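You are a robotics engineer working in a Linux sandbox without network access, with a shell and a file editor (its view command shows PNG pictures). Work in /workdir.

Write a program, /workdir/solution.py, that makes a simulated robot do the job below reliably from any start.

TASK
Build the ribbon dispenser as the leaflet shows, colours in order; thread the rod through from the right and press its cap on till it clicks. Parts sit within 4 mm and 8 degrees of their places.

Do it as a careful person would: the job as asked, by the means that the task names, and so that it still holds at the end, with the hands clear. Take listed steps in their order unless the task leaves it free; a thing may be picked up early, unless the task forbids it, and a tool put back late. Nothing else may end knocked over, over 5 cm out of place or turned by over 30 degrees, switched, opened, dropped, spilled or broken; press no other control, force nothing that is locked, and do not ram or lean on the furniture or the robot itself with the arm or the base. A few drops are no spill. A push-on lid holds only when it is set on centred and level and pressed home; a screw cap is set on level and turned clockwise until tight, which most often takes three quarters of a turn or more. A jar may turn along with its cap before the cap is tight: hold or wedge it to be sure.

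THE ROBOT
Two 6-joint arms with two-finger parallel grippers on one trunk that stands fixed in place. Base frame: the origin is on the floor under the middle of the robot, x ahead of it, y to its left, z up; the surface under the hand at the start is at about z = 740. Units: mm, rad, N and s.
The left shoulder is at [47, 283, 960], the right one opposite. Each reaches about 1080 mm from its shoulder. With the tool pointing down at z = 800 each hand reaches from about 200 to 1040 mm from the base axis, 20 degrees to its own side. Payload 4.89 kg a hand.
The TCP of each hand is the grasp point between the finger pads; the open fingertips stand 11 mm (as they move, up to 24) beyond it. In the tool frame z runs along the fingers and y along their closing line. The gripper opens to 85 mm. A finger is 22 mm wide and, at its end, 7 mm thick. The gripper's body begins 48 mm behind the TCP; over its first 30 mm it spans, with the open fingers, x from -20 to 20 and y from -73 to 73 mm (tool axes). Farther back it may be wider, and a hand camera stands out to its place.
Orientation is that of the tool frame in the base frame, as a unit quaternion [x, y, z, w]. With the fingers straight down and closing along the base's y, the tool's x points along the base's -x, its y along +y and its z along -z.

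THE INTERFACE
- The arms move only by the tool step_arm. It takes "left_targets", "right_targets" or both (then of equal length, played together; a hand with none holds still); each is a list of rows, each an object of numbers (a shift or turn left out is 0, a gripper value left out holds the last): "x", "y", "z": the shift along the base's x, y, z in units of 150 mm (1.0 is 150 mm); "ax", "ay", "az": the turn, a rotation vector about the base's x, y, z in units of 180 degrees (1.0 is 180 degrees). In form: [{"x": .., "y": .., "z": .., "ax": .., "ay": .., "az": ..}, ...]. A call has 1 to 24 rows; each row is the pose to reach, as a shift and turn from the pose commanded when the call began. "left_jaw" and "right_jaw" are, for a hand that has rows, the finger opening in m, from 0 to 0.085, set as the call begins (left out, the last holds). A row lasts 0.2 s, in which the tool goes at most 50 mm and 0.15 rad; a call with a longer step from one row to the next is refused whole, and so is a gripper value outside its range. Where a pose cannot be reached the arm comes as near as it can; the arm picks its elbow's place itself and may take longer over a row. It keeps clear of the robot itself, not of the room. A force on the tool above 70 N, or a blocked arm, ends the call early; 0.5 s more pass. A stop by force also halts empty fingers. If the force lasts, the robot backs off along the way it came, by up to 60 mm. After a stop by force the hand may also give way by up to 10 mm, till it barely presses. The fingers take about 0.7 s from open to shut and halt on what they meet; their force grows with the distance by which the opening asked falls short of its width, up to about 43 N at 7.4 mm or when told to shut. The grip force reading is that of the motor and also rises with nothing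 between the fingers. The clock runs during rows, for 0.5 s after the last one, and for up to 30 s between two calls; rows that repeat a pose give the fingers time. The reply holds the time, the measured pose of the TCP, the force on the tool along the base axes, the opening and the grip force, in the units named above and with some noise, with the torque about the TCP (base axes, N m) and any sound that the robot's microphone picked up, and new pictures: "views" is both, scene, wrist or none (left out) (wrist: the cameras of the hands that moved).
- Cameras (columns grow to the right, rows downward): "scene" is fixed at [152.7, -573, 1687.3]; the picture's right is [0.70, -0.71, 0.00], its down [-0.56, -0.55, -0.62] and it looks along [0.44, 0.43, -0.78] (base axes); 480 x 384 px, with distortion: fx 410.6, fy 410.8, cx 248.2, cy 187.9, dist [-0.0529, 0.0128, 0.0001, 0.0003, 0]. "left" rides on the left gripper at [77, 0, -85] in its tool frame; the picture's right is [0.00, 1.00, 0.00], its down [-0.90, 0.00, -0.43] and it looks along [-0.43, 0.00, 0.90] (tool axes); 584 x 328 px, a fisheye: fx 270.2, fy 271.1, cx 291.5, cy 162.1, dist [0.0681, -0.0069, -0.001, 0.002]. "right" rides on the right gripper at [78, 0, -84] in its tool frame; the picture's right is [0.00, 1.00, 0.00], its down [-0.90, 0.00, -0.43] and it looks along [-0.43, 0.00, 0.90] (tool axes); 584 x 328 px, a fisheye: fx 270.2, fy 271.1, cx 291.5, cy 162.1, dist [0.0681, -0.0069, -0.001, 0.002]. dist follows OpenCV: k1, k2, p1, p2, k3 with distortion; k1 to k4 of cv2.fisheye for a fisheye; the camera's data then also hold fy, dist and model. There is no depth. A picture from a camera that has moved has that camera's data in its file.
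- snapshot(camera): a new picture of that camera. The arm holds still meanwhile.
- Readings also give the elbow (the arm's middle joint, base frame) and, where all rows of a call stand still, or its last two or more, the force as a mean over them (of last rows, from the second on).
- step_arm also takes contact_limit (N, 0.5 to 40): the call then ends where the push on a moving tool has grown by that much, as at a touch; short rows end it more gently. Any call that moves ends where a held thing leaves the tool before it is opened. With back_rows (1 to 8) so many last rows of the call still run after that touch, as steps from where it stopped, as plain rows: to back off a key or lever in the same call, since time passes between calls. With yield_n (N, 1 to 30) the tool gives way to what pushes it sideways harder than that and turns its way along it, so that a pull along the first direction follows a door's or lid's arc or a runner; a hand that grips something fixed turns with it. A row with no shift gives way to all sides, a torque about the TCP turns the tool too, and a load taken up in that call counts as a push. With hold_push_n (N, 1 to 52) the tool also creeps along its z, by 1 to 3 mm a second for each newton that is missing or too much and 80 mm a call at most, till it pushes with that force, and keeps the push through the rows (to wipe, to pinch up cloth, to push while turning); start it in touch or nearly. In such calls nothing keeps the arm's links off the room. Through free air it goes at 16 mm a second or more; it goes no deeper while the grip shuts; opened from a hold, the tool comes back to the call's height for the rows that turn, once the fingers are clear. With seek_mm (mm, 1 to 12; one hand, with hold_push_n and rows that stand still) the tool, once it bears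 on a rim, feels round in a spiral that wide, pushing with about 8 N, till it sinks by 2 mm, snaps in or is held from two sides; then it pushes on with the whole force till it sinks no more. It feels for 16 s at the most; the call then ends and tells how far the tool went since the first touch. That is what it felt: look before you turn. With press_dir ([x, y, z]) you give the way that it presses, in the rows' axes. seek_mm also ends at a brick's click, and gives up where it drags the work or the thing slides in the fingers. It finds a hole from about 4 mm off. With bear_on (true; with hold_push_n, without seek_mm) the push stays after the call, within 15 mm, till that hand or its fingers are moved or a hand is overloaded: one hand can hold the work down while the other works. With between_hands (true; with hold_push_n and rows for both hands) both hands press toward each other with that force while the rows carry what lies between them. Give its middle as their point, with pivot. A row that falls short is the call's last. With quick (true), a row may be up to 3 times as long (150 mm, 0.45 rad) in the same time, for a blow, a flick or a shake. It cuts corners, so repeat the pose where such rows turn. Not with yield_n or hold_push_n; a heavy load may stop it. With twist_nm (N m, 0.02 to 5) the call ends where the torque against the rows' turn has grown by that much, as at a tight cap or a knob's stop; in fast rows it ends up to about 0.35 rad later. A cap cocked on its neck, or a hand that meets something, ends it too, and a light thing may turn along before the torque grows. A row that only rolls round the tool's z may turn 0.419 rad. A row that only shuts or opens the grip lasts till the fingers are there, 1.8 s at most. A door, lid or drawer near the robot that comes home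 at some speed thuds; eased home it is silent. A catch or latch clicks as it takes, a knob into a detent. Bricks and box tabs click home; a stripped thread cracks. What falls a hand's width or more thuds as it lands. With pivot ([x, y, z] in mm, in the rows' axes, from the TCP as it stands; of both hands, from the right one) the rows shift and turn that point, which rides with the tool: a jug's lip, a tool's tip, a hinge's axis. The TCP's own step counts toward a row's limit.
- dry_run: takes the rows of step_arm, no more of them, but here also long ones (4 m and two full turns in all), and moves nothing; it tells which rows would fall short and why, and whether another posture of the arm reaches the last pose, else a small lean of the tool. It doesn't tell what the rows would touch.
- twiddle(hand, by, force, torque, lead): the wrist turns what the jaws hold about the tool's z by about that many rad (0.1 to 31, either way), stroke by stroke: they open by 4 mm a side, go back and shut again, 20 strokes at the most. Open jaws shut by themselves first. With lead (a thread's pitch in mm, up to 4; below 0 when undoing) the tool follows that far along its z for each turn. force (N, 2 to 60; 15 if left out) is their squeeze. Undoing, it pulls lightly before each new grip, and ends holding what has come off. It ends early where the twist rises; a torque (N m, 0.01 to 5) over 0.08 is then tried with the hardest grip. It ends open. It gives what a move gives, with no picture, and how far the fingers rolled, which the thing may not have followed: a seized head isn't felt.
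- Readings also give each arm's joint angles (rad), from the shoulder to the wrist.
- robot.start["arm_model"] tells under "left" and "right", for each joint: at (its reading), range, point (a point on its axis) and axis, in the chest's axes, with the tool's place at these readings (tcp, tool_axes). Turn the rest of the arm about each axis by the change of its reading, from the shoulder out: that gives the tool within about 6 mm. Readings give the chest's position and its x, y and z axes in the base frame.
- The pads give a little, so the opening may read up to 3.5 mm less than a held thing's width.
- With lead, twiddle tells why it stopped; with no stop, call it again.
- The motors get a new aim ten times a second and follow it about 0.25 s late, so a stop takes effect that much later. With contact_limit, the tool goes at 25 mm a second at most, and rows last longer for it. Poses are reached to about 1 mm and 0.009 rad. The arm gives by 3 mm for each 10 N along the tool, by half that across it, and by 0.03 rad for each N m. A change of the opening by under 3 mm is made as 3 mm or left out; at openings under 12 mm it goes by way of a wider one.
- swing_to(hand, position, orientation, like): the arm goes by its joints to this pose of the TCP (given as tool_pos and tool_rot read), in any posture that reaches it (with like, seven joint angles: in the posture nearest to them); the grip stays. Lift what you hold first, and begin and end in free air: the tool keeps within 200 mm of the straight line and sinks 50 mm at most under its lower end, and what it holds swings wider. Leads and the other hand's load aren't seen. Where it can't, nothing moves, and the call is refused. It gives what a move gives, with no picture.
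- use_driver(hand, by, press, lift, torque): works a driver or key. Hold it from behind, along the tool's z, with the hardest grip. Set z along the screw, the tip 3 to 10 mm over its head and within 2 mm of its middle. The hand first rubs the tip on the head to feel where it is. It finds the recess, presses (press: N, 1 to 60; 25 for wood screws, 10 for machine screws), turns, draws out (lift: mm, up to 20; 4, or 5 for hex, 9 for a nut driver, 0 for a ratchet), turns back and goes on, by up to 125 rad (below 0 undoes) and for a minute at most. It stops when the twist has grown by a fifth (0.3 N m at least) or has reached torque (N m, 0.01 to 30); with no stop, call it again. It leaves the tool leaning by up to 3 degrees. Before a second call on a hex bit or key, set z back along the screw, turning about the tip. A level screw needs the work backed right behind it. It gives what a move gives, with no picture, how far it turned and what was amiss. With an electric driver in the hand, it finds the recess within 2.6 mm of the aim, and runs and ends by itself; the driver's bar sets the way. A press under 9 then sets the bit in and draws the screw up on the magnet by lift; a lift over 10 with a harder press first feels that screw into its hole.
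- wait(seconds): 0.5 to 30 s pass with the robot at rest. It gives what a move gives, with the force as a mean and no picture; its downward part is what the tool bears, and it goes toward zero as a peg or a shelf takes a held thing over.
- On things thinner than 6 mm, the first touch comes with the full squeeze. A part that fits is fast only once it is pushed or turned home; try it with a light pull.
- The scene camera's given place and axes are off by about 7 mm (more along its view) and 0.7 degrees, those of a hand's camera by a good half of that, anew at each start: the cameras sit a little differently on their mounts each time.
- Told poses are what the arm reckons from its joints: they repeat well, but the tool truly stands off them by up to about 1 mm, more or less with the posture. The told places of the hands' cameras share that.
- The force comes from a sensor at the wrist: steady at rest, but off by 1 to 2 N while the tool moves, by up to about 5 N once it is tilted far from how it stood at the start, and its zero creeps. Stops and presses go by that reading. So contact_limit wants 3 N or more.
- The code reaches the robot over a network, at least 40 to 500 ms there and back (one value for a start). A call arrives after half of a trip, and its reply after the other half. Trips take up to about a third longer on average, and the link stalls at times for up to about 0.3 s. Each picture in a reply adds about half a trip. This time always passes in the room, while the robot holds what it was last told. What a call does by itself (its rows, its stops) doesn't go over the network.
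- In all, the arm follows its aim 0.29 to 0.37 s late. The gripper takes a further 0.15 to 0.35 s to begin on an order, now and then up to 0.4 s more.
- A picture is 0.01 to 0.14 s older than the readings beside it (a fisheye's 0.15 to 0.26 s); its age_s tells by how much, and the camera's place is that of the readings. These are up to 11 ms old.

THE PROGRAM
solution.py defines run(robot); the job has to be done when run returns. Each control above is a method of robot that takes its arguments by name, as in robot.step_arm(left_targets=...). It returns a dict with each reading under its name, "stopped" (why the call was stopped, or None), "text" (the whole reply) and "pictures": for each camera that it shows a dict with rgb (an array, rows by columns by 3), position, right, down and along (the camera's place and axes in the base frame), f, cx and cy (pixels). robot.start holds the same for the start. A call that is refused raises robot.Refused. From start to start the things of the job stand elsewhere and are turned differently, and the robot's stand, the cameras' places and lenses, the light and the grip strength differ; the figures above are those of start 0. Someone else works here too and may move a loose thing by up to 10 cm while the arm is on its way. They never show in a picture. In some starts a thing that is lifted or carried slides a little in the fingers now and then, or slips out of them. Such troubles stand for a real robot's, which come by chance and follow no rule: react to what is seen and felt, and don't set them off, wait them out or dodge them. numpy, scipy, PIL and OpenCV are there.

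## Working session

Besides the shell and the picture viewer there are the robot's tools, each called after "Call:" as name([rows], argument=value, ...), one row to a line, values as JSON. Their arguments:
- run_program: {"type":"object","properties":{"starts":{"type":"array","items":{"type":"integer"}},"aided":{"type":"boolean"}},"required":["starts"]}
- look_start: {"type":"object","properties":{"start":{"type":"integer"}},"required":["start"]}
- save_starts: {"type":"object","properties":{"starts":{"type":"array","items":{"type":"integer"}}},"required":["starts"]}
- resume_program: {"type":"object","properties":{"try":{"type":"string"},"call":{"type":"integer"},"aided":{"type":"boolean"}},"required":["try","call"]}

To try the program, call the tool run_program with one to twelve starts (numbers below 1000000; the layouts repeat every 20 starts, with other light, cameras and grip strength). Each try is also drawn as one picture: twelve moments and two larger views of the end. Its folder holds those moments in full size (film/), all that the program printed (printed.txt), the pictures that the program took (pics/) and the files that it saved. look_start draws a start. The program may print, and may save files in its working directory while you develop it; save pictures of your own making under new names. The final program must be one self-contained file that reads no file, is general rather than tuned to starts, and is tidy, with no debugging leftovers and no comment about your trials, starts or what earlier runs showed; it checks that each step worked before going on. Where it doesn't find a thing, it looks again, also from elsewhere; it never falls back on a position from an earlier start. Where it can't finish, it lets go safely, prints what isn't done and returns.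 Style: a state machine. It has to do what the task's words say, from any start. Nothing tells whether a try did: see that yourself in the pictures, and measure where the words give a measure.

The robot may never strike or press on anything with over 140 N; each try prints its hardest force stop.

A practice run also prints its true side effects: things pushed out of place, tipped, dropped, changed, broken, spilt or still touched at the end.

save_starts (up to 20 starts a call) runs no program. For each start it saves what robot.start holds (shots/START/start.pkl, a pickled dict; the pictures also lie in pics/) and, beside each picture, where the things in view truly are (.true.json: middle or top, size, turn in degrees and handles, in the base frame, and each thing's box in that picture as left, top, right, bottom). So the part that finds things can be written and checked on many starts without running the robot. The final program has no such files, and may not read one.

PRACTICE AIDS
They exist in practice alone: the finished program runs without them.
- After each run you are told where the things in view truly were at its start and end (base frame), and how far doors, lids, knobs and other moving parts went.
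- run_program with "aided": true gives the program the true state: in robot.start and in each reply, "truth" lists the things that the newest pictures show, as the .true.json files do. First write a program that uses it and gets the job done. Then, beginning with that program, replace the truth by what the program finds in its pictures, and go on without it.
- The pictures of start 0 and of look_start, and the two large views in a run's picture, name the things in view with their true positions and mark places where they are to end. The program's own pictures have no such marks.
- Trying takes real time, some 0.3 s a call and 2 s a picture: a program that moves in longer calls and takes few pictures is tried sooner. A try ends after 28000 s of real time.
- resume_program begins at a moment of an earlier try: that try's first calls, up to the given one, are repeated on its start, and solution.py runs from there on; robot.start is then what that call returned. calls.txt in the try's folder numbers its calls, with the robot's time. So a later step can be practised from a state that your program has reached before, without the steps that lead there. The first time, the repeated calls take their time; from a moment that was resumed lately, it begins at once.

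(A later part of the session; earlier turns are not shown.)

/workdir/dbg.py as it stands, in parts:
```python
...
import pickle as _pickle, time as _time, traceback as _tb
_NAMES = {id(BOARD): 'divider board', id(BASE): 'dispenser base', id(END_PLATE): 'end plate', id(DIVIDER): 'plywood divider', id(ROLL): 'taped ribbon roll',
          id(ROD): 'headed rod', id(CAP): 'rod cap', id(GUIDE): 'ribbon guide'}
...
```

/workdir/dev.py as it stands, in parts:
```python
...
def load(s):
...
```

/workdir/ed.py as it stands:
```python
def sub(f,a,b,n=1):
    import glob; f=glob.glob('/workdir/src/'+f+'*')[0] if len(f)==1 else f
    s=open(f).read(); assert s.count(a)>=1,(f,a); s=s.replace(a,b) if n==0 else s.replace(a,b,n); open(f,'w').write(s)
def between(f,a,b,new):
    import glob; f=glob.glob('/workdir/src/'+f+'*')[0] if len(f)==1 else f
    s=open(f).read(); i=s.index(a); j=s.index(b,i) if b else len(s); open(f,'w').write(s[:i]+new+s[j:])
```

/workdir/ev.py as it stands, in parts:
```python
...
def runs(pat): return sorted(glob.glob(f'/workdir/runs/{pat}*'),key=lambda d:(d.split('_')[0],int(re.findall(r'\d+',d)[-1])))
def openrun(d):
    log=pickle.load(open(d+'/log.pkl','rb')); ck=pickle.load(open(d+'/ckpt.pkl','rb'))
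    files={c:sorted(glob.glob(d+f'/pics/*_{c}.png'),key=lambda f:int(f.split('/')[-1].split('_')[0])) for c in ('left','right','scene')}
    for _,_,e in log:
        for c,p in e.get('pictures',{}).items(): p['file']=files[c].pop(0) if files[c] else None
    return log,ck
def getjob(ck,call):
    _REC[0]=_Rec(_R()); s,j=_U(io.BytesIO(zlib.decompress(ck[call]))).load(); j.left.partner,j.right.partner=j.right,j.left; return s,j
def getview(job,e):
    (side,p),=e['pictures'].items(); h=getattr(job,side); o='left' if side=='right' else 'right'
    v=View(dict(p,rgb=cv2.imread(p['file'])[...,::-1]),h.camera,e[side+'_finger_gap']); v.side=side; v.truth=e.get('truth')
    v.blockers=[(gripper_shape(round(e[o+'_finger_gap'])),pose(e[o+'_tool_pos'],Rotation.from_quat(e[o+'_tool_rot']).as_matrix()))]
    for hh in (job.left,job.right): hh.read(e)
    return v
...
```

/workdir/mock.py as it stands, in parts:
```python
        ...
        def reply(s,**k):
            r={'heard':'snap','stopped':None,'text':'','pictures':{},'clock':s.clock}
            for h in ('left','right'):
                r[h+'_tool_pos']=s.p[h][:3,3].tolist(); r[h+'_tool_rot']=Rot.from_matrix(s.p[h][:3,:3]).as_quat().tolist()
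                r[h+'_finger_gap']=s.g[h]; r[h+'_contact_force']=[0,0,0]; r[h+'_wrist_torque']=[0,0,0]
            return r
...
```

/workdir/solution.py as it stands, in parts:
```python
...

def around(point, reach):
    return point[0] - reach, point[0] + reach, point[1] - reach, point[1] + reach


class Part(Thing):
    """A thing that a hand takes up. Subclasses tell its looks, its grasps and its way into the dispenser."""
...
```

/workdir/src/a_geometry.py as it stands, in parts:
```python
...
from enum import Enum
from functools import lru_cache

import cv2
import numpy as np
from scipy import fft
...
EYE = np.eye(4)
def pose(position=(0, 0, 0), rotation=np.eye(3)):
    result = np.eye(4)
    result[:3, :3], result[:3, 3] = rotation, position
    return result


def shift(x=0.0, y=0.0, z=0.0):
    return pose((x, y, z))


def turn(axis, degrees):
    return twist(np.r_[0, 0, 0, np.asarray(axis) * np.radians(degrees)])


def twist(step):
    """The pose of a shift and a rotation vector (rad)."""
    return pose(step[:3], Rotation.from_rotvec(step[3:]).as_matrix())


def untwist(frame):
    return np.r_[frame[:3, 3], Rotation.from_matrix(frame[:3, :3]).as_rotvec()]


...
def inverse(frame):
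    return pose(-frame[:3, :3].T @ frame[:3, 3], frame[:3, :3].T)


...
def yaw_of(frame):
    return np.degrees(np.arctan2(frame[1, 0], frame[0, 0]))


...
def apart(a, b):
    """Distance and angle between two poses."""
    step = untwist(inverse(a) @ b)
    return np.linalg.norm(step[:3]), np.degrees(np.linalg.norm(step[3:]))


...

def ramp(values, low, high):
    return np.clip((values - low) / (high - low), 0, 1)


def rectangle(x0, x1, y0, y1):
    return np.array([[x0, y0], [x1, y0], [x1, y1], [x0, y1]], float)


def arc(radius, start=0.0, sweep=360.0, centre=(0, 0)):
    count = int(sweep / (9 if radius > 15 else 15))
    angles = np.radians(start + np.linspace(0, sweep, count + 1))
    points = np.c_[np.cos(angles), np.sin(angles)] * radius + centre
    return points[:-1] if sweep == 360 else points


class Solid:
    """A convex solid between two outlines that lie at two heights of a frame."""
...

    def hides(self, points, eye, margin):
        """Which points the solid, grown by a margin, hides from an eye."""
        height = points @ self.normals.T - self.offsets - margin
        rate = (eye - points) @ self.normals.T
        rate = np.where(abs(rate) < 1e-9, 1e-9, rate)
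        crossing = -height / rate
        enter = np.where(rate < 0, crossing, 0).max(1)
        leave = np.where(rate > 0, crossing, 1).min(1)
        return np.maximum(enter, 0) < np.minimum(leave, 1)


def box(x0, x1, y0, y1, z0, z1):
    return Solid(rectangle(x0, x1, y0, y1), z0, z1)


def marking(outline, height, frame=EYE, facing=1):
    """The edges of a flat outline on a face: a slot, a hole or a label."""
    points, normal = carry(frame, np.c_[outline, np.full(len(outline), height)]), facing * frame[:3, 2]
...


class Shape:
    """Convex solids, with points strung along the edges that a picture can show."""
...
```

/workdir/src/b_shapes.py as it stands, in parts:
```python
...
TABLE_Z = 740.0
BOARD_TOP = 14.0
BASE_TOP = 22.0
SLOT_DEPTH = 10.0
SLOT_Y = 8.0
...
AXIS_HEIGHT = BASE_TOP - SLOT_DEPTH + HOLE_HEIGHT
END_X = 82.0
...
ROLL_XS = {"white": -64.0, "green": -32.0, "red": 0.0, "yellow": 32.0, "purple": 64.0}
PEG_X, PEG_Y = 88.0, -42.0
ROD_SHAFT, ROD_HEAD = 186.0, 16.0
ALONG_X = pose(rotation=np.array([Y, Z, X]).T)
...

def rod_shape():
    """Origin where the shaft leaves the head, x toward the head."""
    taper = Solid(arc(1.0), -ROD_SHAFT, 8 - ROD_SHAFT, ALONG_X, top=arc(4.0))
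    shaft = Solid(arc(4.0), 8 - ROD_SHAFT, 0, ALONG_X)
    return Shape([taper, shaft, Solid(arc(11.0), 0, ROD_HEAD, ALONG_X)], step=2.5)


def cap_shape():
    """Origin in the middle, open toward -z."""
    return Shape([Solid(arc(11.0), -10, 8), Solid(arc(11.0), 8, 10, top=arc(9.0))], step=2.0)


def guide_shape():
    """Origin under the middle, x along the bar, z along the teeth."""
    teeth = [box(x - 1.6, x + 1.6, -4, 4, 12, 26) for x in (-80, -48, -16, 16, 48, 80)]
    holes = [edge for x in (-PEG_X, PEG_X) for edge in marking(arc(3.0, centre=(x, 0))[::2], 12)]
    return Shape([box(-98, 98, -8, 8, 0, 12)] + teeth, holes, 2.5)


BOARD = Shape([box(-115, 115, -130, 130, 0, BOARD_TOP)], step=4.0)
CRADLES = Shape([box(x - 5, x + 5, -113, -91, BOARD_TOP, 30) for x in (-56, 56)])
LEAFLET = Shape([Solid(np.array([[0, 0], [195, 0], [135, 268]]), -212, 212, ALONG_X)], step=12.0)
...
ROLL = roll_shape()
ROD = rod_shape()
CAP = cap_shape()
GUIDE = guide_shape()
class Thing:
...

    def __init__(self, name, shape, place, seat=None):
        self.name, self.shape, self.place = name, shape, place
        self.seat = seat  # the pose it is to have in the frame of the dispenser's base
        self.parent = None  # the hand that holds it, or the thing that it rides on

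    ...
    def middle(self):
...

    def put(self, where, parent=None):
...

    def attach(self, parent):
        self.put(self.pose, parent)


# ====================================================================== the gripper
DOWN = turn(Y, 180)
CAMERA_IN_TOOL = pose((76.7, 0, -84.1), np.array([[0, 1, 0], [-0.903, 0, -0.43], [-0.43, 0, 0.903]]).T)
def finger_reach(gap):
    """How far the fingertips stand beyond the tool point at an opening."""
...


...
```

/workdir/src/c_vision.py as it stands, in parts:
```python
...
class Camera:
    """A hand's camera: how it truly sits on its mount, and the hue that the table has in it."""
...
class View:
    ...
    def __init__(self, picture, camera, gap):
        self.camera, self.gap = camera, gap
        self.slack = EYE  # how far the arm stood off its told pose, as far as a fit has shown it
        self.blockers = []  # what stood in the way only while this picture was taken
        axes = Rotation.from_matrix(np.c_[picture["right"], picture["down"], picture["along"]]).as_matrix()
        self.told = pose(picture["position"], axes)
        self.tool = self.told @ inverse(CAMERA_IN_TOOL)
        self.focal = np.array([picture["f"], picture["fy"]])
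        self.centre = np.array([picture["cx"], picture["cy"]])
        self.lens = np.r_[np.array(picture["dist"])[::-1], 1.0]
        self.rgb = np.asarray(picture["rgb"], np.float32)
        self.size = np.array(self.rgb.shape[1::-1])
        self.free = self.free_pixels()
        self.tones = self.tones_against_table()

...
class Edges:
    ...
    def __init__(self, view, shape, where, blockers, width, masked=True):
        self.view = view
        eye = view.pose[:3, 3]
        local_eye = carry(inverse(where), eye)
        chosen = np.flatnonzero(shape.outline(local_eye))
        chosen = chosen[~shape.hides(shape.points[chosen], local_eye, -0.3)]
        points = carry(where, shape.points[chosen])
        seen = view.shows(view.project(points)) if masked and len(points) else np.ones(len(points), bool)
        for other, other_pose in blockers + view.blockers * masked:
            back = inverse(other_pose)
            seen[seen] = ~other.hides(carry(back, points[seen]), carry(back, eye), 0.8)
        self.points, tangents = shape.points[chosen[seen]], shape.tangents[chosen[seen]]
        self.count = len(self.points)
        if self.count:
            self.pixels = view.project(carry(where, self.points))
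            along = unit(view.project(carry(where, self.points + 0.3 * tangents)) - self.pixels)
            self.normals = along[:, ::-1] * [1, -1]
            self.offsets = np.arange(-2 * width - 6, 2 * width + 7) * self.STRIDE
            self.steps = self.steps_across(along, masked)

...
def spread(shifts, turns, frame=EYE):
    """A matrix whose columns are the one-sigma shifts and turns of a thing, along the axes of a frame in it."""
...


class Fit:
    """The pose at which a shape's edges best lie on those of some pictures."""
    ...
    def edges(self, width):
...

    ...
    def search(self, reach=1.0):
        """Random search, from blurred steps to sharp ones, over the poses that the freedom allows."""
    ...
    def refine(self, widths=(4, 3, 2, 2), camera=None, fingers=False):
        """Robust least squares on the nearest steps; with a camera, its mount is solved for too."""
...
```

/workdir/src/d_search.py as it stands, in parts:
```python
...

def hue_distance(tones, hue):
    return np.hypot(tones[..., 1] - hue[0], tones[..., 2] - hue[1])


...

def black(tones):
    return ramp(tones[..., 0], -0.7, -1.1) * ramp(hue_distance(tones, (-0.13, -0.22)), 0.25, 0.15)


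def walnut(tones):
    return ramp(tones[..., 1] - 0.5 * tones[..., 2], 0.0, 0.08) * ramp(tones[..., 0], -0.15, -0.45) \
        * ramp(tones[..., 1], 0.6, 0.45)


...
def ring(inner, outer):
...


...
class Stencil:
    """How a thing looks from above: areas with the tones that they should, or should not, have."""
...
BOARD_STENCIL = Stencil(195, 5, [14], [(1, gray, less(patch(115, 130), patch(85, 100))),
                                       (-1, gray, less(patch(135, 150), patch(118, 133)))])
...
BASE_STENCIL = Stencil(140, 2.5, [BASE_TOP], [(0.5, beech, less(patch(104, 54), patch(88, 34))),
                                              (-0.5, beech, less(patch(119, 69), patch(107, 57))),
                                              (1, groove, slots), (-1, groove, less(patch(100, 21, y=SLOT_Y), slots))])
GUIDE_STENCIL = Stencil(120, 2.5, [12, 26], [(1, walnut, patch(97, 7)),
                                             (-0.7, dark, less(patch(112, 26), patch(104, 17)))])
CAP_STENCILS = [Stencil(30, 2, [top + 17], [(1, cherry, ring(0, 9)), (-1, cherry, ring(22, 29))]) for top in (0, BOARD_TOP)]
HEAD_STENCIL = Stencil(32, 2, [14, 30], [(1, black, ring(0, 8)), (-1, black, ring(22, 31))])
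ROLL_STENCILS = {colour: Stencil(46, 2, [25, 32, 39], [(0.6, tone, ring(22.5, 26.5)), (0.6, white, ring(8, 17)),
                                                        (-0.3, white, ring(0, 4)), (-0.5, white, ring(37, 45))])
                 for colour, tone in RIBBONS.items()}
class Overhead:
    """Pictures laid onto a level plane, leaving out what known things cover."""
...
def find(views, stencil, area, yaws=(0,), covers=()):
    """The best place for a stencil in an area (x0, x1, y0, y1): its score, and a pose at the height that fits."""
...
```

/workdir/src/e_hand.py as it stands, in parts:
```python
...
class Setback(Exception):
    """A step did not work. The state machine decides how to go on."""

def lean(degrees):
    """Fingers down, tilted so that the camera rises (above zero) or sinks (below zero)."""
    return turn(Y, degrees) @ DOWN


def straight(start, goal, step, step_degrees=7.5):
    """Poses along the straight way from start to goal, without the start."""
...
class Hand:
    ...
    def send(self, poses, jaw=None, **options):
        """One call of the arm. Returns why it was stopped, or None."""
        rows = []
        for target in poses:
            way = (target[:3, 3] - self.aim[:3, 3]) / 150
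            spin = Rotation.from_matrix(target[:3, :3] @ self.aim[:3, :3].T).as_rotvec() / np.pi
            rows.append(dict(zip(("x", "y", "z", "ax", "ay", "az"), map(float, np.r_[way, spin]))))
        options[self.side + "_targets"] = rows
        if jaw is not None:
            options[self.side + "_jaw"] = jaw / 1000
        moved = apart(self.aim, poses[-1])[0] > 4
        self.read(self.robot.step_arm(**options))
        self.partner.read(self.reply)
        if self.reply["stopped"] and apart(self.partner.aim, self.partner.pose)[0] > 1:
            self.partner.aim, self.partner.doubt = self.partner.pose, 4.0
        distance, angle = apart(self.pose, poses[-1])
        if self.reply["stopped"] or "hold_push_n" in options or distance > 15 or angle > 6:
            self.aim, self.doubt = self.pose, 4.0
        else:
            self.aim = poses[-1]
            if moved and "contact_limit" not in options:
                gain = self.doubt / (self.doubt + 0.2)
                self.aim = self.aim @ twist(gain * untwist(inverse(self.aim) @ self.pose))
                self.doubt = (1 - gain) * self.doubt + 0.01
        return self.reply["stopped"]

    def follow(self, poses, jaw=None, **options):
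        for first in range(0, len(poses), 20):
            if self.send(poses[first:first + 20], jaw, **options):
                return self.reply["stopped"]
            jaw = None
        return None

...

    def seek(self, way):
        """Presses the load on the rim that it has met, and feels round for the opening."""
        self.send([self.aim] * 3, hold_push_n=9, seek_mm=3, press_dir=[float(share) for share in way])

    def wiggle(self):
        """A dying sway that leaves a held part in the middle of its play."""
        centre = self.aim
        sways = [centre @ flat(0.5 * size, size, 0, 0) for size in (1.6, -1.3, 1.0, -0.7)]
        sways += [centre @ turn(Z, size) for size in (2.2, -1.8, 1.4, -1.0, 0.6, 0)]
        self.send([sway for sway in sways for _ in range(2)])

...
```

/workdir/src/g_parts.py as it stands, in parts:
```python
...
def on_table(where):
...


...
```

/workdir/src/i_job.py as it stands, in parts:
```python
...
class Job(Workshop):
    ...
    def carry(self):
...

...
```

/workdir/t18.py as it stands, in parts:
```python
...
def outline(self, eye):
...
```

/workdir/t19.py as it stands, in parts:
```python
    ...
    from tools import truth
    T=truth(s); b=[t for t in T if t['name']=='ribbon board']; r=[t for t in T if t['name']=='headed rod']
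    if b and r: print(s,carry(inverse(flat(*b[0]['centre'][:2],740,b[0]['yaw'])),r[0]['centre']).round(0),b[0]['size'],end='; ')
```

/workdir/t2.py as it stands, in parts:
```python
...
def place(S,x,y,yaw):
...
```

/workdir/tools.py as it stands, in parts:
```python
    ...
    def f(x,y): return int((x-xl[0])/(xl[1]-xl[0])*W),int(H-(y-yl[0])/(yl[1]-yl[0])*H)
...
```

View /workdir/v/a.png

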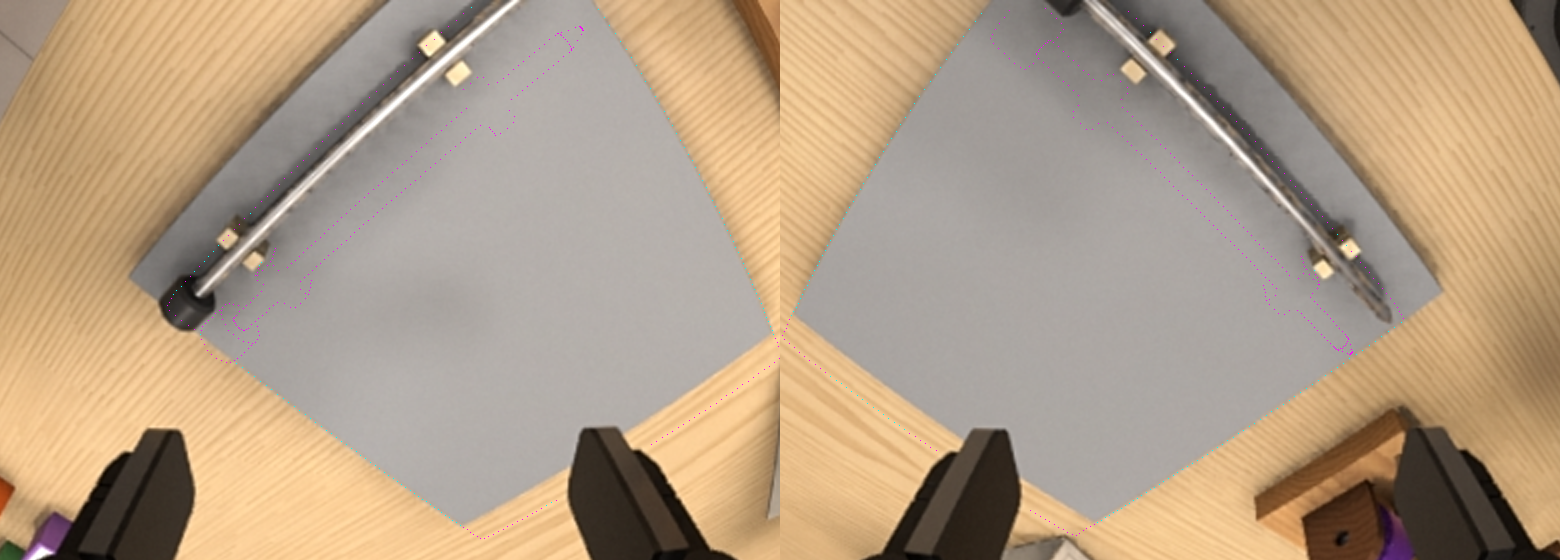

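```bash
cd /workdir && head -12 runs/014_start15/printed.txt | cut -c1-150; cat > t20.py <<'E'
from ev import *
for d in runs('01[24]'):
    log,ck=openrun(d)
    if not ck: continue
    s,job=getjob(ck,min(ck)); out=[]
    for name,b in zip(('divider board','ribbon board'),job.boards):
        seq=[]
        for i,(n,kw,e) in enumerate(log):
            for t in e.get('truth') or []:
                if t['name']==name and e.get('pictures'):
                    c=t['centre'][:2]
                    if not seq or np.linalg.norm(np.subtract(c,seq[-1][1]))>3: seq.append((i,c))
        out.append((name[:3],(b.middle[:2]-seq[0][1]).round(1).tolist(),seq if len(seq)>1 else ''))
    print(d.split('/')[-1],out,[untwist(h.camera.mount)[:3].round(1).tolist() for h in (job.left,job.right)])
E
python t20.py
```

```text
#0 SURVEY 
#25 LOCATE base
     f0 #29 base v2 sc 0.73 n868 d[-0.7, -1.2, 0.0] r[0.0, 0.0, -1.7] err [-1.2, -0.4, 0.0] tilt 0 dyaw 0.3
     f1 #29 base v2 sc 0.55 n827 d[0.7, 17.3, 0.0] r[0.0, 0.0, -1.7] err [-1.1, -0.4, 0.0] tilt 0 dyaw 0.3
#29 TAKE base
     f2 #31 base v3 sc 0.72 n1251 d[-0.0, 0.0, 0.0] r[0.0, 0.0, -0.0] err [-1.2, -0.4, 0.0] tilt 0 dyaw 0.3
#34 MOVE_BASE base
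#41 LOCATE base
     f3 #45 base v2 sc 0.72 n823 d[-1.1, -0.7, 0.0] r[0.0, 0.0, -0.1] err [-1.4, -0.8, 0.0] tilt 0 dyaw -0.1
     f4 #45 base v2 sc 0.52 n869 d[1.1, 16.6, 0.0] r[0.0, 0.0, -0.1] err [-1.3, -0.7, 0.0] tilt 0 dyaw -0.1
#45 LOCATE end plate
#45 TAKE end plate
012_start1 [('div', [-0.7, 0.1], ''), ('rib', [-0.6, -0.9], '')] [[0.2, 1.4, -2.6], [0.1, 1.7, 0.2]]
012_start2 [('div', [0.6, -0.1], ''), ('rib', [0.3, 0.4], '')] [[0.8, -1.7, -2.8], [2.8, -1.4, -5.9]]
012_start3 [('div', [-1.0, -0.1], ''), ('rib', [-0.3, 0.7], '')] [[-0.9, 2.3, 0.7], [-2.0, 2.7, -5.6]]
012_start4 [('div', [1.3, 0.9], ''), ('rib', [0.1, 0.8], '')] [[1.0, 4.0, -5.0], [-0.6, -3.8, -5.5]]
012_start5 [('div', [-0.3, 0.6], ''), ('rib', [-1.3, 0.5], '')] [[1.9, 4.1, -1.8], [1.2, -2.5, -8.4]]
012_start6 [('div', [-1.3, 0.1], ''), ('rib', [-1.1, -0.3], '')] [[2.8, -0.6, 2.0], [-3.0, 3.1, -2.6]]
012_start7 [('div', [-0.4, 0.1], ''), ('rib', [0.9, -0.2], '')] [[0.9, 1.6, -4.4], [0.7, -2.9, -1.8]]
012_start8 [('div', [-0.6, 0.5], ''), ('rib', [-0.3, 0.4], '')] [[-1.5, 3.7, -7.2], [-1.6, 2.8, -4.0]]
012_start9 [('div', [0.2, -1.4], ''), ('rib', [1.0, -0.1], '')] [[0.8, 1.3, -4.2], [-2.9, 2.7, -9.8]]
012_start10 [('div', [0.6, -1.1], ''), ('rib', [0.4, -0.3], '')] [[2.2, 5.6, 5.7], [2.0, -3.7, 4.5]]
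014_start1 [('div', [-0.8, 0.1], ''), ('rib', [-0.7, -0.9], '')] [[0.1, 1.4, -2.7], [0.1, 1.7, 0.3]]
014_start2 [('div', [0.3, 0.6], ''), ('rib', [0.3, 0.4], '')] [[0.6, -1.8, -2.9], [2.8, -1.3, -5.9]]
014_start4 [('div', [1.4, 0.9], ''), ('rib', [0.1, 0.8], '')] [[1.1, 4.0, -5.0], [-0.5, -3.8, -5.5]]
014_start11 [('div', [-0.4, -0.9], ''), ('rib', [-1.2, -0.2], '')] [[1.1, 0.5, -5.0], [0.0, 5.0, -3.2]]
014_start12 [('div', [-0.3, 0.3], [(9, [602.0, 164.0]), (321, [602.0, 182.0])]), ('rib', [1.2, -0.9], '')] [[-3.6, 2.8, 9.6], [7.5, 1.5, -3.9]]
014_start13 [('div', [0.1, -0.1], ''), ('rib', [0.5, -1.1], '')] [[1.2, -3.3, -10.5], [-2.0, -0.8, -2.5]]
014_start14 [('div', [-0.0, -1.4], ''), ('rib', [0.4, -1.2], '')] [[-1.0, 1.6, -8.6], [-1.2, -0.1, 2.0]]
014_start15 [('div', [-0.9, -1.0], ''), ('rib', [24.4, -1.7], '')] [[-2.7, -0.9, -6.0], [-1.6, -0.9, 4.3]]
014_start16 [('div', [-1.9, -0.5], ''), ('rib', [-2.1, 0.6], '')] [[-0.6, 1.3, 1.2], [2.6, 1.1, -11.1]]
014_start17 [('div', [0.7, 0.3], ''), ('rib', [0.2, -1.3], '')] [[-0.4, 0.7, -8.6], [-2.0, -1.9, -7.9]]
014_start18 [('div', [-0.1, 0.3], ''), ('rib', [0.5, 1.3], '')] [[-1.8, 1.5, -5.8], [-0.9, 0.6, -2.0]]
014_start19 [('div', [-0.6, 1.0], ''), ('rib', [-1.3, 0.4], '')] [[-0.8, 4.7, -1.5], [0.7, -2.8, -3.7]]
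```

```bash
cd /workdir && cat > t21.py <<'E'
from ev import *
import sys,time
class J: pass
for d in runs('014')+runs('012_start[356789]')+runs('012_start10'):
    log,ck=openrun(d); s,job=getjob(ck,min(ck))
    for h in (job.left,job.right): h.camera=Camera()
    V=[getview(job,log[i][2]) for i in range(1,min(ck)+1) if log[i][2].get('pictures')]
    far=V[:4]; out=[]
    for name,area,near in (("divider board", (460, 920, 50, 540),V[4:7]), ("ribbon board", (460, 920, -560, -100),V[7:10])):
        t=[t for v in V for t in v.truth if t['name']==name][0]
        sc,w=find(far, BOARD_STENCIL, area, range(-120, -59, 3), [(LEAFLET,job.leaflet.pose)])
        w=on_table(w); used=near+[v for v in far if v.camera is near[0].camera]
        fits=[Fit(used,BOARD,w@shift(*o),spread((8,8,0),(0,0,2))).search().search().refine((8,5)) for o in ((0,0),(25,0),(-25,0),(0,25),(0,-25))]
        out.append('%.2f %s | '%(sc,(w[:2,3]-t['centre'][:2]).round())+' '.join('%.2f/%.0f'%(f.score,np.linalg.norm(f.pose[:2,3]-t['centre'][:2])) for f in fits))
    print(d.split('/')[-1],*out,sep='   ')
E
python t21.py
```

```text
014_start1   0.81 [ 1. -1.] | 0.84/0 0.84/0 0.84/0 0.84/0 0.84/0   0.87 [-3.  1.] | 0.84/2 0.84/2 0.83/2 0.65/26 0.84/2
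014_start2   0.81 [-1.  0.] | 0.80/2 0.86/2 0.80/2 0.80/2 0.80/2   0.79 [-2.  0.] | 0.73/5 0.75/5 0.70/5 0.52/25 0.65/3
014_start4   0.74 [0. 4.] | 0.75/1 0.80/1 0.72/2 0.75/1 0.72/1   0.76 [-1.  0.] | 0.77/3 0.77/3 0.77/3 0.61/28 0.77/3
014_start11   0.67 [2. 1.] | 0.62/3 0.62/3 0.62/3 0.66/2 0.62/4   0.83 [-3.  4.] | 0.85/3 0.85/3 0.85/3 0.65/23 0.85/3
014_start12   0.74 [-2.  6.] | 0.74/5 0.74/5 0.74/5 0.60/5 0.74/6   0.77 [-5. -1.] | 0.64/9 0.64/9 0.65/9 0.58/13 0.61/9
014_start13   0.78 [ 2. -6.] | 0.66/8 0.67/8 0.55/2 0.67/8 0.64/8   0.79 [0. 0.] | 0.84/1 0.84/1 0.84/1 0.65/25 0.84/1
014_start14   0.80 [ 4. -1.] | 0.64/4 0.65/4 0.69/4 0.68/4 0.69/3   0.80 [-1.  1.] | 0.84/1 0.84/1 0.84/1 0.65/26 0.84/1
014_start15   0.84 [3. 0.] | 0.80/1 0.80/1 0.80/1 0.79/1 0.76/0   0.72 [ 4. -3.] | 0.63/24 0.63/24 0.62/24 0.63/24 0.75/2
014_start16   0.70 [-1. -2.] | 0.87/4 0.85/4 0.78/4 0.87/4 0.85/4   0.70 [ 0. -5.] | 0.53/1 0.53/1 0.47/2 0.46/25 0.51/1
014_start17   0.78 [ 2. -3.] | 0.65/2 0.64/2 0.65/2 0.70/4 0.65/2   0.72 [-1. -3.] | 0.57/4 0.57/4 0.58/5 0.57/30 0.57/4
014_start18   0.82 [1. 0.] | 0.73/2 0.76/2 0.77/2 0.79/2 0.75/2   0.87 [1. 4.] | 0.90/2 0.90/2 0.90/2 0.65/25 0.90/2
014_start19   0.70 [-1.  7.] | 0.67/6 0.61/8 0.67/6 0.67/6 0.67/6   0.86 [0. 2.] | 0.83/1 0.83/1 0.83/1 0.56/27 0.83/1
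012_start3   0.72 [-5.  4.] | 0.80/3 0.78/3 0.80/3 0.84/3 0.79/3   0.75 [2. 5.] | 0.75/2 0.75/2 0.75/2 0.59/25 0.75/2
012_start5   0.82 [3. 2.] | 0.79/2 0.81/2 0.78/2 0.77/2 0.77/2   0.89 [1. 0.] | 0.74/4 0.74/4 0.59/3 0.61/27 0.71/4
012_start6   0.80 [3. 1.] | 0.88/2 0.88/2 0.88/2 0.88/2 0.88/2   0.92 [-2.  1.] | 0.86/1 0.86/1 0.86/1 0.64/23 0.85/2
012_start7   0.80 [-1.  2.] | 0.79/1 0.79/1 0.79/1 0.79/1 0.79/1   0.88 [1. 1.] | 0.84/3 0.84/3 0.84/3 0.65/28 0.84/3
012_start8   0.73 [-1. -2.] | 0.72/2 0.72/2 0.71/2 0.72/2 0.72/2   0.80 [2. 0.] | 0.86/1 0.86/1 0.86/1 0.59/26 0.86/1
012_start9   0.62 [-1. -8.] | 0.78/1 0.78/1 0.78/1 0.78/1 0.78/1   0.74 [2. 2.] | 0.49/4 0.65/4 0.51/4 0.51/29 0.53/3
012_start10   0.75 [3. 3.] | 0.80/4 0.86/4 0.80/4 0.80/4 0.80/4   0.76 [2. 0.] | 0.77/2 0.74/3 0.78/2 0.57/25 0.59/4
```

```bash
cd /workdir && cp -r src src_old
grep -h -A1 'LINE_UP\|VERIFY' runs/014*/printed.txt | grep ' base ' | awk '{print $6}' | sort -n | awk '{a[NR]=$1} END{print NR,a[1],a[2],a[3],a[5],a[10],a[int(NR/2)]}'
for n in 'plate' 'divider' 'roll' 'guide' 'cap'; do echo $n; for st in VERIFY LINE_UP; do grep -h -A2 "$st" runs/014*/printed.txt | grep " $n v" | python -c "
import sys,re,numpy as np
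R=[]
for l in sys.stdin:
    m=re.search(r'sc (\S+) n(\d+) d(\[.*?\]) r(\[.*?\])',l); R.append([float(m[1]),int(m[2]),np.linalg.norm(eval(m[3])),np.linalg.norm(eval(m[4])[:2])])
R=np.array(R); print('  $st',len(R),'sc',np.sort(R[:,0])[:4],'n',np.sort(R[:,1])[:3],'d',np.sort(R[:,2])[-4:].round(1),'r',np.sort(R[:,3])[-4:].round(1))"; done; done
for n in base roll guide cap rod; do echo -n "LOCATE $n: "; grep -h -A1 "TAKE" runs/014*/printed.txt | grep " $n v3" | awk '{print $6}' | sort -n | head -5 | tr '\n' ' '; echo; done
```

```text
269 0.36 0.41 0.57 0.63 0.66 0.75
plate
  VERIFY 23 sc [0.7  0.73 0.75 0.75] n [179. 198. 199.] d [1.7 2.5 3.5 4.7] r [1.6 1.8 2.  2.1]
  LINE_UP 23 sc [0.78 0.79 0.79 0.79] n [128. 129. 129.] d [1.4 2.  2.1 2.8] r [0.3 0.3 0.4 0.5]
divider
  VERIFY 44 sc [0.66 0.7  0.7  0.71] n [78. 80. 86.] d [1.4 1.5 1.7 4.4] r [1.  1.  1.1 7.6]
  LINE_UP 45 sc [0.49 0.73 0.73 0.76] n [90. 90. 90.] d [4.9 5.4 6.  8. ] r [0.6 0.7 0.7 1.1]
roll
  VERIFY 49 sc [0.63 0.64 0.65 0.65] n [115. 200. 200.] d [1.6 1.7 1.7 1.9] r [3.  3.2 3.3 3.7]
  LINE_UP 49 sc [0.57 0.59 0.6  0.6 ] n [138. 286. 291.] d [2.4 2.5 2.8 2.8] r [1.6 1.8 2.2 3.1]
guide
  VERIFY 6 sc [0.67 0.68 0.69 0.69] n [538. 578. 589.] d [0.3 0.4 0.8 1.1] r [2.2 2.5 2.6 3.9]
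  LINE_UP 6 sc [0.67 0.68 0.7  0.71] n [446. 450. 455.] d [0.7 0.7 1.1 1.1] r [0.4 0.4 1.2 1.6]
cap
  VERIFY 6 sc [0.59 0.6  0.6  0.66] n [38. 50. 50.] d [2.9 3.4 4.7 4.8] r [2.8 3.5 4.6 6.9]
  LINE_UP 10 sc [0.83 0.87 0.87 0.89] n [30. 30. 30.] d [1.2 1.5 1.5 3.5] r [0.3 0.4 0.6 5.1]
LOCATE base: 0.70 0.71 0.72 0.73 0.74 
LOCATE roll: 0.65 0.66 0.67 0.67 0.68 
LOCATE guide: 0.74 0.77 0.77 0.78 0.78 
LOCATE cap: 0.80 0.86 0.86 0.87 0.87 
LOCATE rod: 0.58 0.58 0.59 0.60 0.62 
```

```bash
cd /workdir && cat > e1.py <<'E'
from ed import *
# ---- geometry
sub('a','''from functools import lru_cache
''','''from functools import lru_cache
from itertools import product
from typing import NamedTuple
''')
sub('a','''def ramp(values, low, high):''','''def leaning(degrees, azimuths):
    """Rotations by one angle about several level axes."""
    return [turn(turn(Z, azimuth)[:3, 0], degrees) for azimuth in azimuths]


def ramp(values, low, high):''')
sub('a','''    def hides(self, points, eye, margin):
        hidden = np.zeros(len(points), bool)''','''    def shown(self, eye):
        """The numbers of the edge points that an eye can see."""
        chosen = np.flatnonzero(self.outline(eye))
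        return chosen[~self.hides(self.points[chosen], eye, -0.3)]

    def bottom(self, where):
        return carry(where, self.skin)[:, 2].min()

    def standing(self, rotation, point):
        """The pose, so turned, with the middle over a point and the bottom at its height."""
        middle = carry(rotation, self.middle)
        return shift(point[0] - middle[0], point[1] - middle[1], point[2] - self.bottom(rotation)) @ rotation

    def hides(self, points, eye, margin):
        hidden = np.zeros(len(points), bool)''')
# ---- shapes
between('b','def rod_shape','def guide_shape','''def rod_shape():
    """Origin where the shaft leaves the head, x toward the head."""
    taper = Solid(arc(1.2), -ROD_SHAFT, 4 - ROD_SHAFT, ALONG_X, top=arc(3.3))
    shaft = Solid(arc(3.3), 4 - ROD_SHAFT, 0, ALONG_X)
    chamfer = Solid(arc(11.0), ROD_HEAD - 2, ROD_HEAD, ALONG_X, top=arc(9.0))
    return Shape([taper, shaft, Solid(arc(11.0), 0, ROD_HEAD - 2, ALONG_X), chamfer], step=6.0)


def cap_shape():
    """Origin in the middle, open toward -z."""
    hole = marking(arc(4.0), -10, facing=-1)
    return Shape([Solid(arc(11.0), -10, 8), Solid(arc(11.0), 8, 10, top=arc(9.0))], hole, 2.0)


''')
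sub('b','BOARD_TOP = 14.0\n','BOARD_TOP, BOARD_HALF = 14.0, (115.0, 130.0)\n')
sub('b','BOARD = Shape([box(-115, 115, -130, 130, 0, BOARD_TOP)], step=4.0)','BOARD = Shape([Solid(rectangle(-1, 1, -1, 1) * BOARD_HALF, 0, BOARD_TOP)], step=4.0)')
sub('b','''    def __init__(self, name, shape, place, seat=None):
        self.name, self.shape, self.place = name, shape, place
        self.seat = seat  # the pose it is to have in the frame of the dispenser's base
''','''    def __init__(self, name, shape, place):
        self.name, self.shape, self.place = name, shape, place
''')
sub('b','''    def attach(self, parent):
        self.put(self.pose, parent)
''','''    def attach(self, parent):
        self.put(self.pose, parent)
        return self
''')
# ---- vision
sub('c','''        local_eye = carry(inverse(where), eye)
        chosen = np.flatnonzero(shape.outline(local_eye))
        chosen = chosen[~shape.hides(shape.points[chosen], local_eye, -0.3)]
''','''        chosen = shape.shown(carry(inverse(where), eye))
''')
sub('c','''        self.tool = self.told @ inverse(CAMERA_IN_TOOL)
''','''        self.tool = self.told @ inverse(CAMERA_IN_TOOL)  # for the fingers in the picture only
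''')
# ---- search
sub('d','''HEAD_STENCIL = Stencil(32, 2, [14, 30], [(1, black, ring(0, 8)), (-1, black, ring(22, 31))])
''','')
between('d','def black(tones)','def walnut','')
open('src/d_search.py','a').write('''# ====================================================================== finding things by their edges, however they lie

class EdgeField:
    """For some pictures, how clearly an edge of each direction runs through each point over a patch of the table."""

    CELL, LAYER, DIRECTIONS, LIFTS = 2.5, 5.0, 8, 8

    def __init__(self, views, centre, reach, shape, covers):
        self.views, self.shape = views, shape
        self.centre = np.r_[centre[:2], TABLE_Z]
        self.rim = int(shape.radius / self.CELL) + 2
        self.span = 2 * int(reach / self.CELL)
        area = around(centre, (self.rim + self.span // 2) * self.CELL)
        heights = np.arange(self.LIFTS + min(2 * shape.radius, 70) // self.LAYER + 1) * self.LAYER
        plans = (Overhead(views, area, height, self.CELL / 2, covers) for height in heights)
        layers = [[self.oriented(*seen) for seen in zip(plan.tones, plan.weights)] for plan in plans]
        self.field = np.ascontiguousarray(np.transpose(layers, (1, 2, 0, 3, 4)))

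    def oriented(self, tones, weights):
        """Edges by the direction across them. An even grain does not count."""
        down, right = np.gradient(tones * np.float32([1, 2, 2]), axis=(0, 1))
        doubled = np.dstack([(right ** 2 - down ** 2).sum(2), 2 * (right * down).sum(2)])
        doubled *= ((weights > 0.04) / (np.linalg.norm(doubled, axis=2) + 0.025 ** 2))[..., None]
        doubled = (cv2.GaussianBlur(doubled, (0, 0), 1.2) - cv2.GaussianBlur(doubled, (0, 0), 7))[::2, ::2]
        angles = 2 * np.pi * np.arange(self.DIRECTIONS) / self.DIRECTIONS
        return np.int16([100 * doubled @ [np.cos(angle), np.sin(angle)] for angle in angles])

    def best_place(self, rotation):
        """The score and pose of the place where the shape, so turned, lies best on the edges."""
        where = self.shape.standing(rotation, self.centre)
        total, count = np.zeros((self.LIFTS, self.span, self.span), np.int16), 0
        for view, field in zip(self.views, self.field):
            eye = view.pose[:3, 3]
            chosen = self.shape.shown(carry(inverse(where), eye))
            chosen = chosen[::1 + len(chosen) // 60]
            points, tangents = carry(where, self.shape.points[chosen]), self.shape.tangents[chosen] @ rotation[:3, :3].T
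            sight = eye - points
            along = tangents - sight * tangents[:, 2:] / sight[:, 2:]
            directions = np.rint(np.arctan2(along[:, 0], -along[:, 1]) / np.pi * self.DIRECTIONS).astype(int)
            cells = np.rint((points - self.centre) / [self.CELL, self.CELL, self.LAYER]).astype(int) + [self.rim, self.rim, 0]
            for direction, (x, y, z) in zip(directions % self.DIRECTIONS, cells):
                total += field[direction, z:z + self.LIFTS, y:y + self.span, x:x + self.span]
            count += len(chosen)
        z, y, x = np.unravel_index(total.argmax(), total.shape)
        found = shift((x - self.span // 2) * self.CELL, (y - self.span // 2) * self.CELL, z * self.LAYER) @ where
        return total[z, y, x] / (count + 20), found

    def poses(self, attitudes):
        """Likely poses, the best first, for some attitudes at any yaw."""
        yaws = np.linspace(0, 360, int(1.2 * self.shape.radius) + 8, endpoint=False)
        places = [self.best_place(turn(Z, yaw) @ attitude) for attitude in attitudes for yaw in yaws]
        return [where for _, where in sorted(places, key=lambda place: -place[0])]


''')
sub('d','''def hue_distance(''','''def around(point, reach):
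    return point[0] - reach, point[0] + reach, point[1] - reach, point[1] + reach


def hue_distance(''')
# ---- hand
sub('e','''def lean(degrees):''','''class Lost(Setback):
    """A thing is not where it was thought to be."""

    def __init__(self, thing):
        super().__init__(f"the {thing.name} is not where it was")
        self.thing = thing


def lean(degrees):''')
between('e','        distance, angle = apart(self.pose, poses[-1])','    def follow','''        stopped = self.reply["stopped"]
        distance, angle = apart(self.pose, poses[-1])
        if stopped and "row's line" in stopped:
            way = [step for a, b in zip([self.aim] + poses, poses) for step in straight(a, b, 0.2)]
            self.aim = min(way, key=lambda step: np.linalg.norm((step - self.pose)[:3, 3]))
        elif stopped or distance > 15 or angle > 6:
            self.aim, self.doubt = self.pose, 4.0
        else:
            self.aim = poses[-1]
            if moved and not options.get("contact_limit"):
                gain = self.doubt / (self.doubt + 0.2)
                self.aim = self.aim @ twist(gain * untwist(inverse(self.aim) @ self.pose))
                self.doubt = (1 - gain) * self.doubt + 0.01
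        if stopped and "left the tool" in stopped and self.load:
            raise Setback(f"the {self.load.name} slipped out of the fingers")
        return stopped

''')
between('e','    def seek(','    def wiggle','''    def rub(self, across, along):
        """Bears lightly on the rim that the load has met and circles over it, so that the load can sink in."""
        centre = shift(z=-1.5) @ self.aim
        circles = [min(1, (21 - k) / 8) * (np.sin(k) * across + np.cos(k) * along) for k in range(22)]
        self.send([shift(*offset) @ centre for offset in circles] + [centre])

''')
E
python e1.py && cat > src/g_parts.py <<'E'
# ====================================================================== the parts: how each is found, held and put in

def on_table(where):
    return shift(z=TABLE_Z - where[2, 3]) @ where


class Hold(NamedTuple):
    """A way to hold a part."""

    tool: np.ndarray  # the tool's pose in the part's frame
    width: float  # between the pads
    cost: float  # what speaks against it
    wobble: float  # by how much the part can tilt against the pads

    @property
    def opening(self):
        return min(self.width + 18, 85)


def pinch(fingertips, width, cost=0.0, wobble=0.2):
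    """The hold that has the middle between the fingers' ends at a pose."""
    return Hold(fingertips @ shift(z=-finger_reach(width)), width, cost, wobble)


def by_corners(tilt):
    """The pose of tilted fingertips whose low corners are at the origin."""
    sin, cos = np.sin(np.radians(tilt)), np.cos(np.radians(tilt))
    return shift(-11 * cos * np.sign(tilt), 0, 11 * abs(sin)) @ lean(tilt)


def spins(step=15):
    return [turn(Z, yaw) for yaw in range(0, 360, step)]


class Part(Thing):
    """A thing that is looked for and taken up. Subclasses tell its looks, its holds and its way into the dispenser."""

    axis = None  # of a round part
    symmetries = [EYE]  # the poses that map it onto itself
    rests = [EYE]  # the attitudes in which it lies on something level, the most useful first
    leans = []  # other attitudes that it may have after a fall
    holds = []
    good_fit = 0.5  # the least score of its edges in pictures
    way_out = Z  # from its seat, in the frame of the base
    depth = SLOT_DEPTH  # how far from its seat it first can touch
    show = 70.0  # how far from its seat both cameras measure it
    watch_tilt = -30.0  # of the hand that looks on

    def __init__(self, name, shape, place, hand, seat=None):
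        super().__init__(name, shape, place)
        self.hand = hand  # the one that puts it in
        self.seat = seat  # the pose that it is to have in the frame of the base
        self.freedom = self.loose(place)  # how far off its pose can be
        self.hold = None
        self.done = False

    @property
    def watch_points(self):
        """The point of it that goes in first, and the point of the base where it does."""
        return self.shape.middle, carry(self.seat, self.shape.middle)

    def level_frame(self, where):
        """The room's axes at its middle, in its own frame."""
        return pose(self.shape.middle, where[:3, :3].T)

    def loose(self, where):
        angle = min(10, 400 / self.shape.radius)
        return spread((4, 4, 4), (angle, angle, angle), self.level_frame(where))

    def planar(self, where):
        return spread((3, 3, 0), (0, 0, min(5, 170 / self.shape.radius)), self.level_frame(where))

    def slip_freedom(self):
        """How it can move between the pads."""
        return spread((2.5, 0.7, 2.5), (self.hold.wobble, 4, self.hold.wobble), inverse(self.place) @ shift(z=14))

    def squared(self, where):
        """The same pose, with a round part turned about its axis so that its y axis is level."""
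        if self.axis is None:
            return where
        upward, up = abs(np.cross(Y, self.axis)), where[2, :3]
        return where @ turn(self.axis, np.degrees(np.arctan2(self.axis @ np.cross(upward, up), upward @ up)))

    def guesses(self, views, area, covers):
        """Poses that its colours suggest, each with how far off it can be."""
        return []


class Board(Part):
    def __init__(self, name, place):
        super().__init__(name, BOARD, place, None)

    def guesses(self, views, area, covers):
        where = on_table(find(views, BOARD_STENCIL, area, yaw_of(self.pose) + np.arange(-45, 46, 3), covers)[1])
        return [(where, self.planar(where))]


class Base(Part):
    good_fit = 0.55
    holds = [pinch(shift(0, SLOT_Y, BASE_TOP + 1.2) @ spin @ DOWN, 47.0) for spin in spins(180)]

    def guesses(self, views, area, covers):
        score, where = find(views, BASE_STENCIL, area, range(0, 360, 3), covers)
        freedom = spread((4, 8, 0), (0, 0, 2))
        flipped = where @ shift(y=2 * SLOT_Y) @ turn(Z, 180)
        return [(on_table(where), freedom), (on_table(flipped), freedom)] if score > 0.35 else []


class Plate(Part):
    symmetries = spins(180)
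    rests = [turn(Y, -90), turn(Y, 90)]
    leans = [tilt @ turn(Y, -90) for tilt in leaning(30, range(0, 360, 60)) + leaning(60, range(0, 360, 36))
             + leaning(90, range(0, 180, 30))]

    def __init__(self, name, shape, place, hand, seat):
        super().__init__(name, shape, place, hand, seat)
        self.freedom = spread((1.5, 0.3, 0), (0, 0, 0))
        thickness, width, height = 2 * shape.skin[:, 0].max(), 2 * shape.skin[:, 1].max(), shape.skin[:, 2].max()
        self.holds = [pinch(shift(z=33) @ turn(Z, 90) @ DOWN, thickness)]
        for spin, tilt, (sink, cost) in product(spins(180), (62, 45, -45, 25, -25, 0), ((3, 10), (-0.5, 14))):
            fingertips = turn(Y, 90) @ spin @ shift(z=-sink - thickness / 2) @ by_corners(tilt)
            self.holds += [pinch(side @ shift(z=35) @ fingertips, width, cost, 1.5) for side in self.symmetries]
            self.holds += [pinch(shift(z=height / 2) @ turn(X, 90) @ fingertips, height, cost + 4, 1.5)]


class Roll(Part):
    axis, depth, watch_tilt = Z, 54.0, -25.0
    symmetries = [flip @ spin for flip in (EYE, turn(Y, 180)) for spin in spins()]
    rests = [EYE, turn(Y, 180), turn(Y, -90)]
    leans = [turn(Y, -30), turn(Y, -60)]
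    holds = [pinch(shift(z=1.5) @ turn(Z, 180 * (tilt < 0)) @ lean(tilt) @ shift(z=3.5), 56.0, cost, 0.5)
             for tilt, cost in ((55, 0), (45, 5), (-45, 9), (25, 14), (0, 14), (90, 14))]
    holds += [pinch(shift(z=3) @ DOWN, 56.0, 24, 0.5)]

    def __init__(self, colour, hand):
        seat = shift(ROLL_XS[colour], SLOT_Y, AXIS_HEIGHT) @ pose(rotation=np.array([Z, -Y, X]).T)
        super().__init__(colour + " roll", ROLL, EYE, hand, seat)
        self.colour = colour

    def guesses(self, views, area, covers):
        score, where = find(views, ROLL_STENCILS[self.colour], area, covers=covers)
        return [(where @ shift(z=-12.5), self.loose(where))] if score > 0.6 else []


class Rod(Part):
    axis, good_fit, watch_tilt = X, 0.45, -45.0
    way_out, depth, show = X, ROD_SHAFT, ROD_SHAFT + 14
    rests = [turn(Y, -2.4)]
    leans = [turn(Y, 5), turn(Y, -9)]
    holds = [pinch(shift(x=12.5) @ turn(Z, 180) @ lean(tilt) @ shift(z=beyond), 22.0, cost)
             for tilt, beyond, cost in ((-35, 4.5, 0), (-35, 2.5, 4))]
    holds += [pinch(shift(x=8, z=-5) @ spin @ DOWN, 22.0, 14) for spin in spins(180)]
    watch_points = np.array([30 - ROD_SHAFT, 0, 0]), np.array([END_X - 20, SLOT_Y, AXIS_HEIGHT])

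    def __init__(self, place, hand):
        super().__init__("rod", ROD, place, hand, shift(END_X + 4, SLOT_Y, AXIS_HEIGHT))
        self.freedom = spread((5, 3, 0.7), (0, 0.4, 2), shift(x=-90))

    def slip_freedom(self):
        return spread((2, 0.3, 2), (0, 2.5, 0.8), shift(x=8))


class Cap(Part):
    axis, good_fit = Z, 0.6
    way_out, depth, show = -X, 14.0, 30.0
    symmetries = spins()
    rests = [EYE, turn(Y, -90), turn(Y, 180)]
    leans = [turn(Y, -45), turn(Y, -135)]
    holds = [pinch(shift(z=-1.5) @ lean(-35), 22.0, 0, 0.5), pinch(shift(z=3) @ lean(-55) @ shift(z=3), 22.0, 6, 0.5)]
    holds += [pinch(lean(tilt) @ shift(z=1.5), 22.0, 14, 0.5) for tilt in range(-135, 181, 45)]

    def __init__(self, hand):
        seat = shift(-END_X - 14, SLOT_Y, AXIS_HEIGHT) @ pose(rotation=np.array([-Z, -Y, -X]).T)
        super().__init__("cap", CAP, EYE, hand, seat)

    def guesses(self, views, area, covers):
        found = [find(views, stencil, area, covers=covers) for stencil in CAP_STENCILS]
        return [(where @ shift(z=-7), spread((4, 4, 0.5), (0, 0, 0))) for score, where in found if score > 0.3]


class Guide(Part):
    depth, show = 14.0, 30.0
    symmetries = spins(180)
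    rests = [EYE, turn(X, 90), turn(X, -90)]
    leans = [turn(X, 45), turn(X, 180)]
    holds = [pinch(shift(z=13.5 + 11 * abs(np.sin(np.radians(tilt)))) @ turn(Z, 90) @ lean(tilt), 35.2, 0.4 * abs(tilt))
             for tilt in (0, -20, -35, -50, 50, -90, 90)]

    def __init__(self, hand):
        super().__init__("guide", GUIDE, EYE, hand, shift(0, PEG_Y, BASE_TOP))

    def guesses(self, views, area, covers):
        score, where = find(views, GUIDE_STENCIL, area, range(0, 180, 3), covers)
        freedom = spread((5, 5, 5), (3, 6, 2), shift(z=8))
        return [(where @ shift(z=-6) @ rest @ shift(z=-6), freedom) for rest in self.rests] if score > 0.35 else []


E
```

```text
(no output)
```

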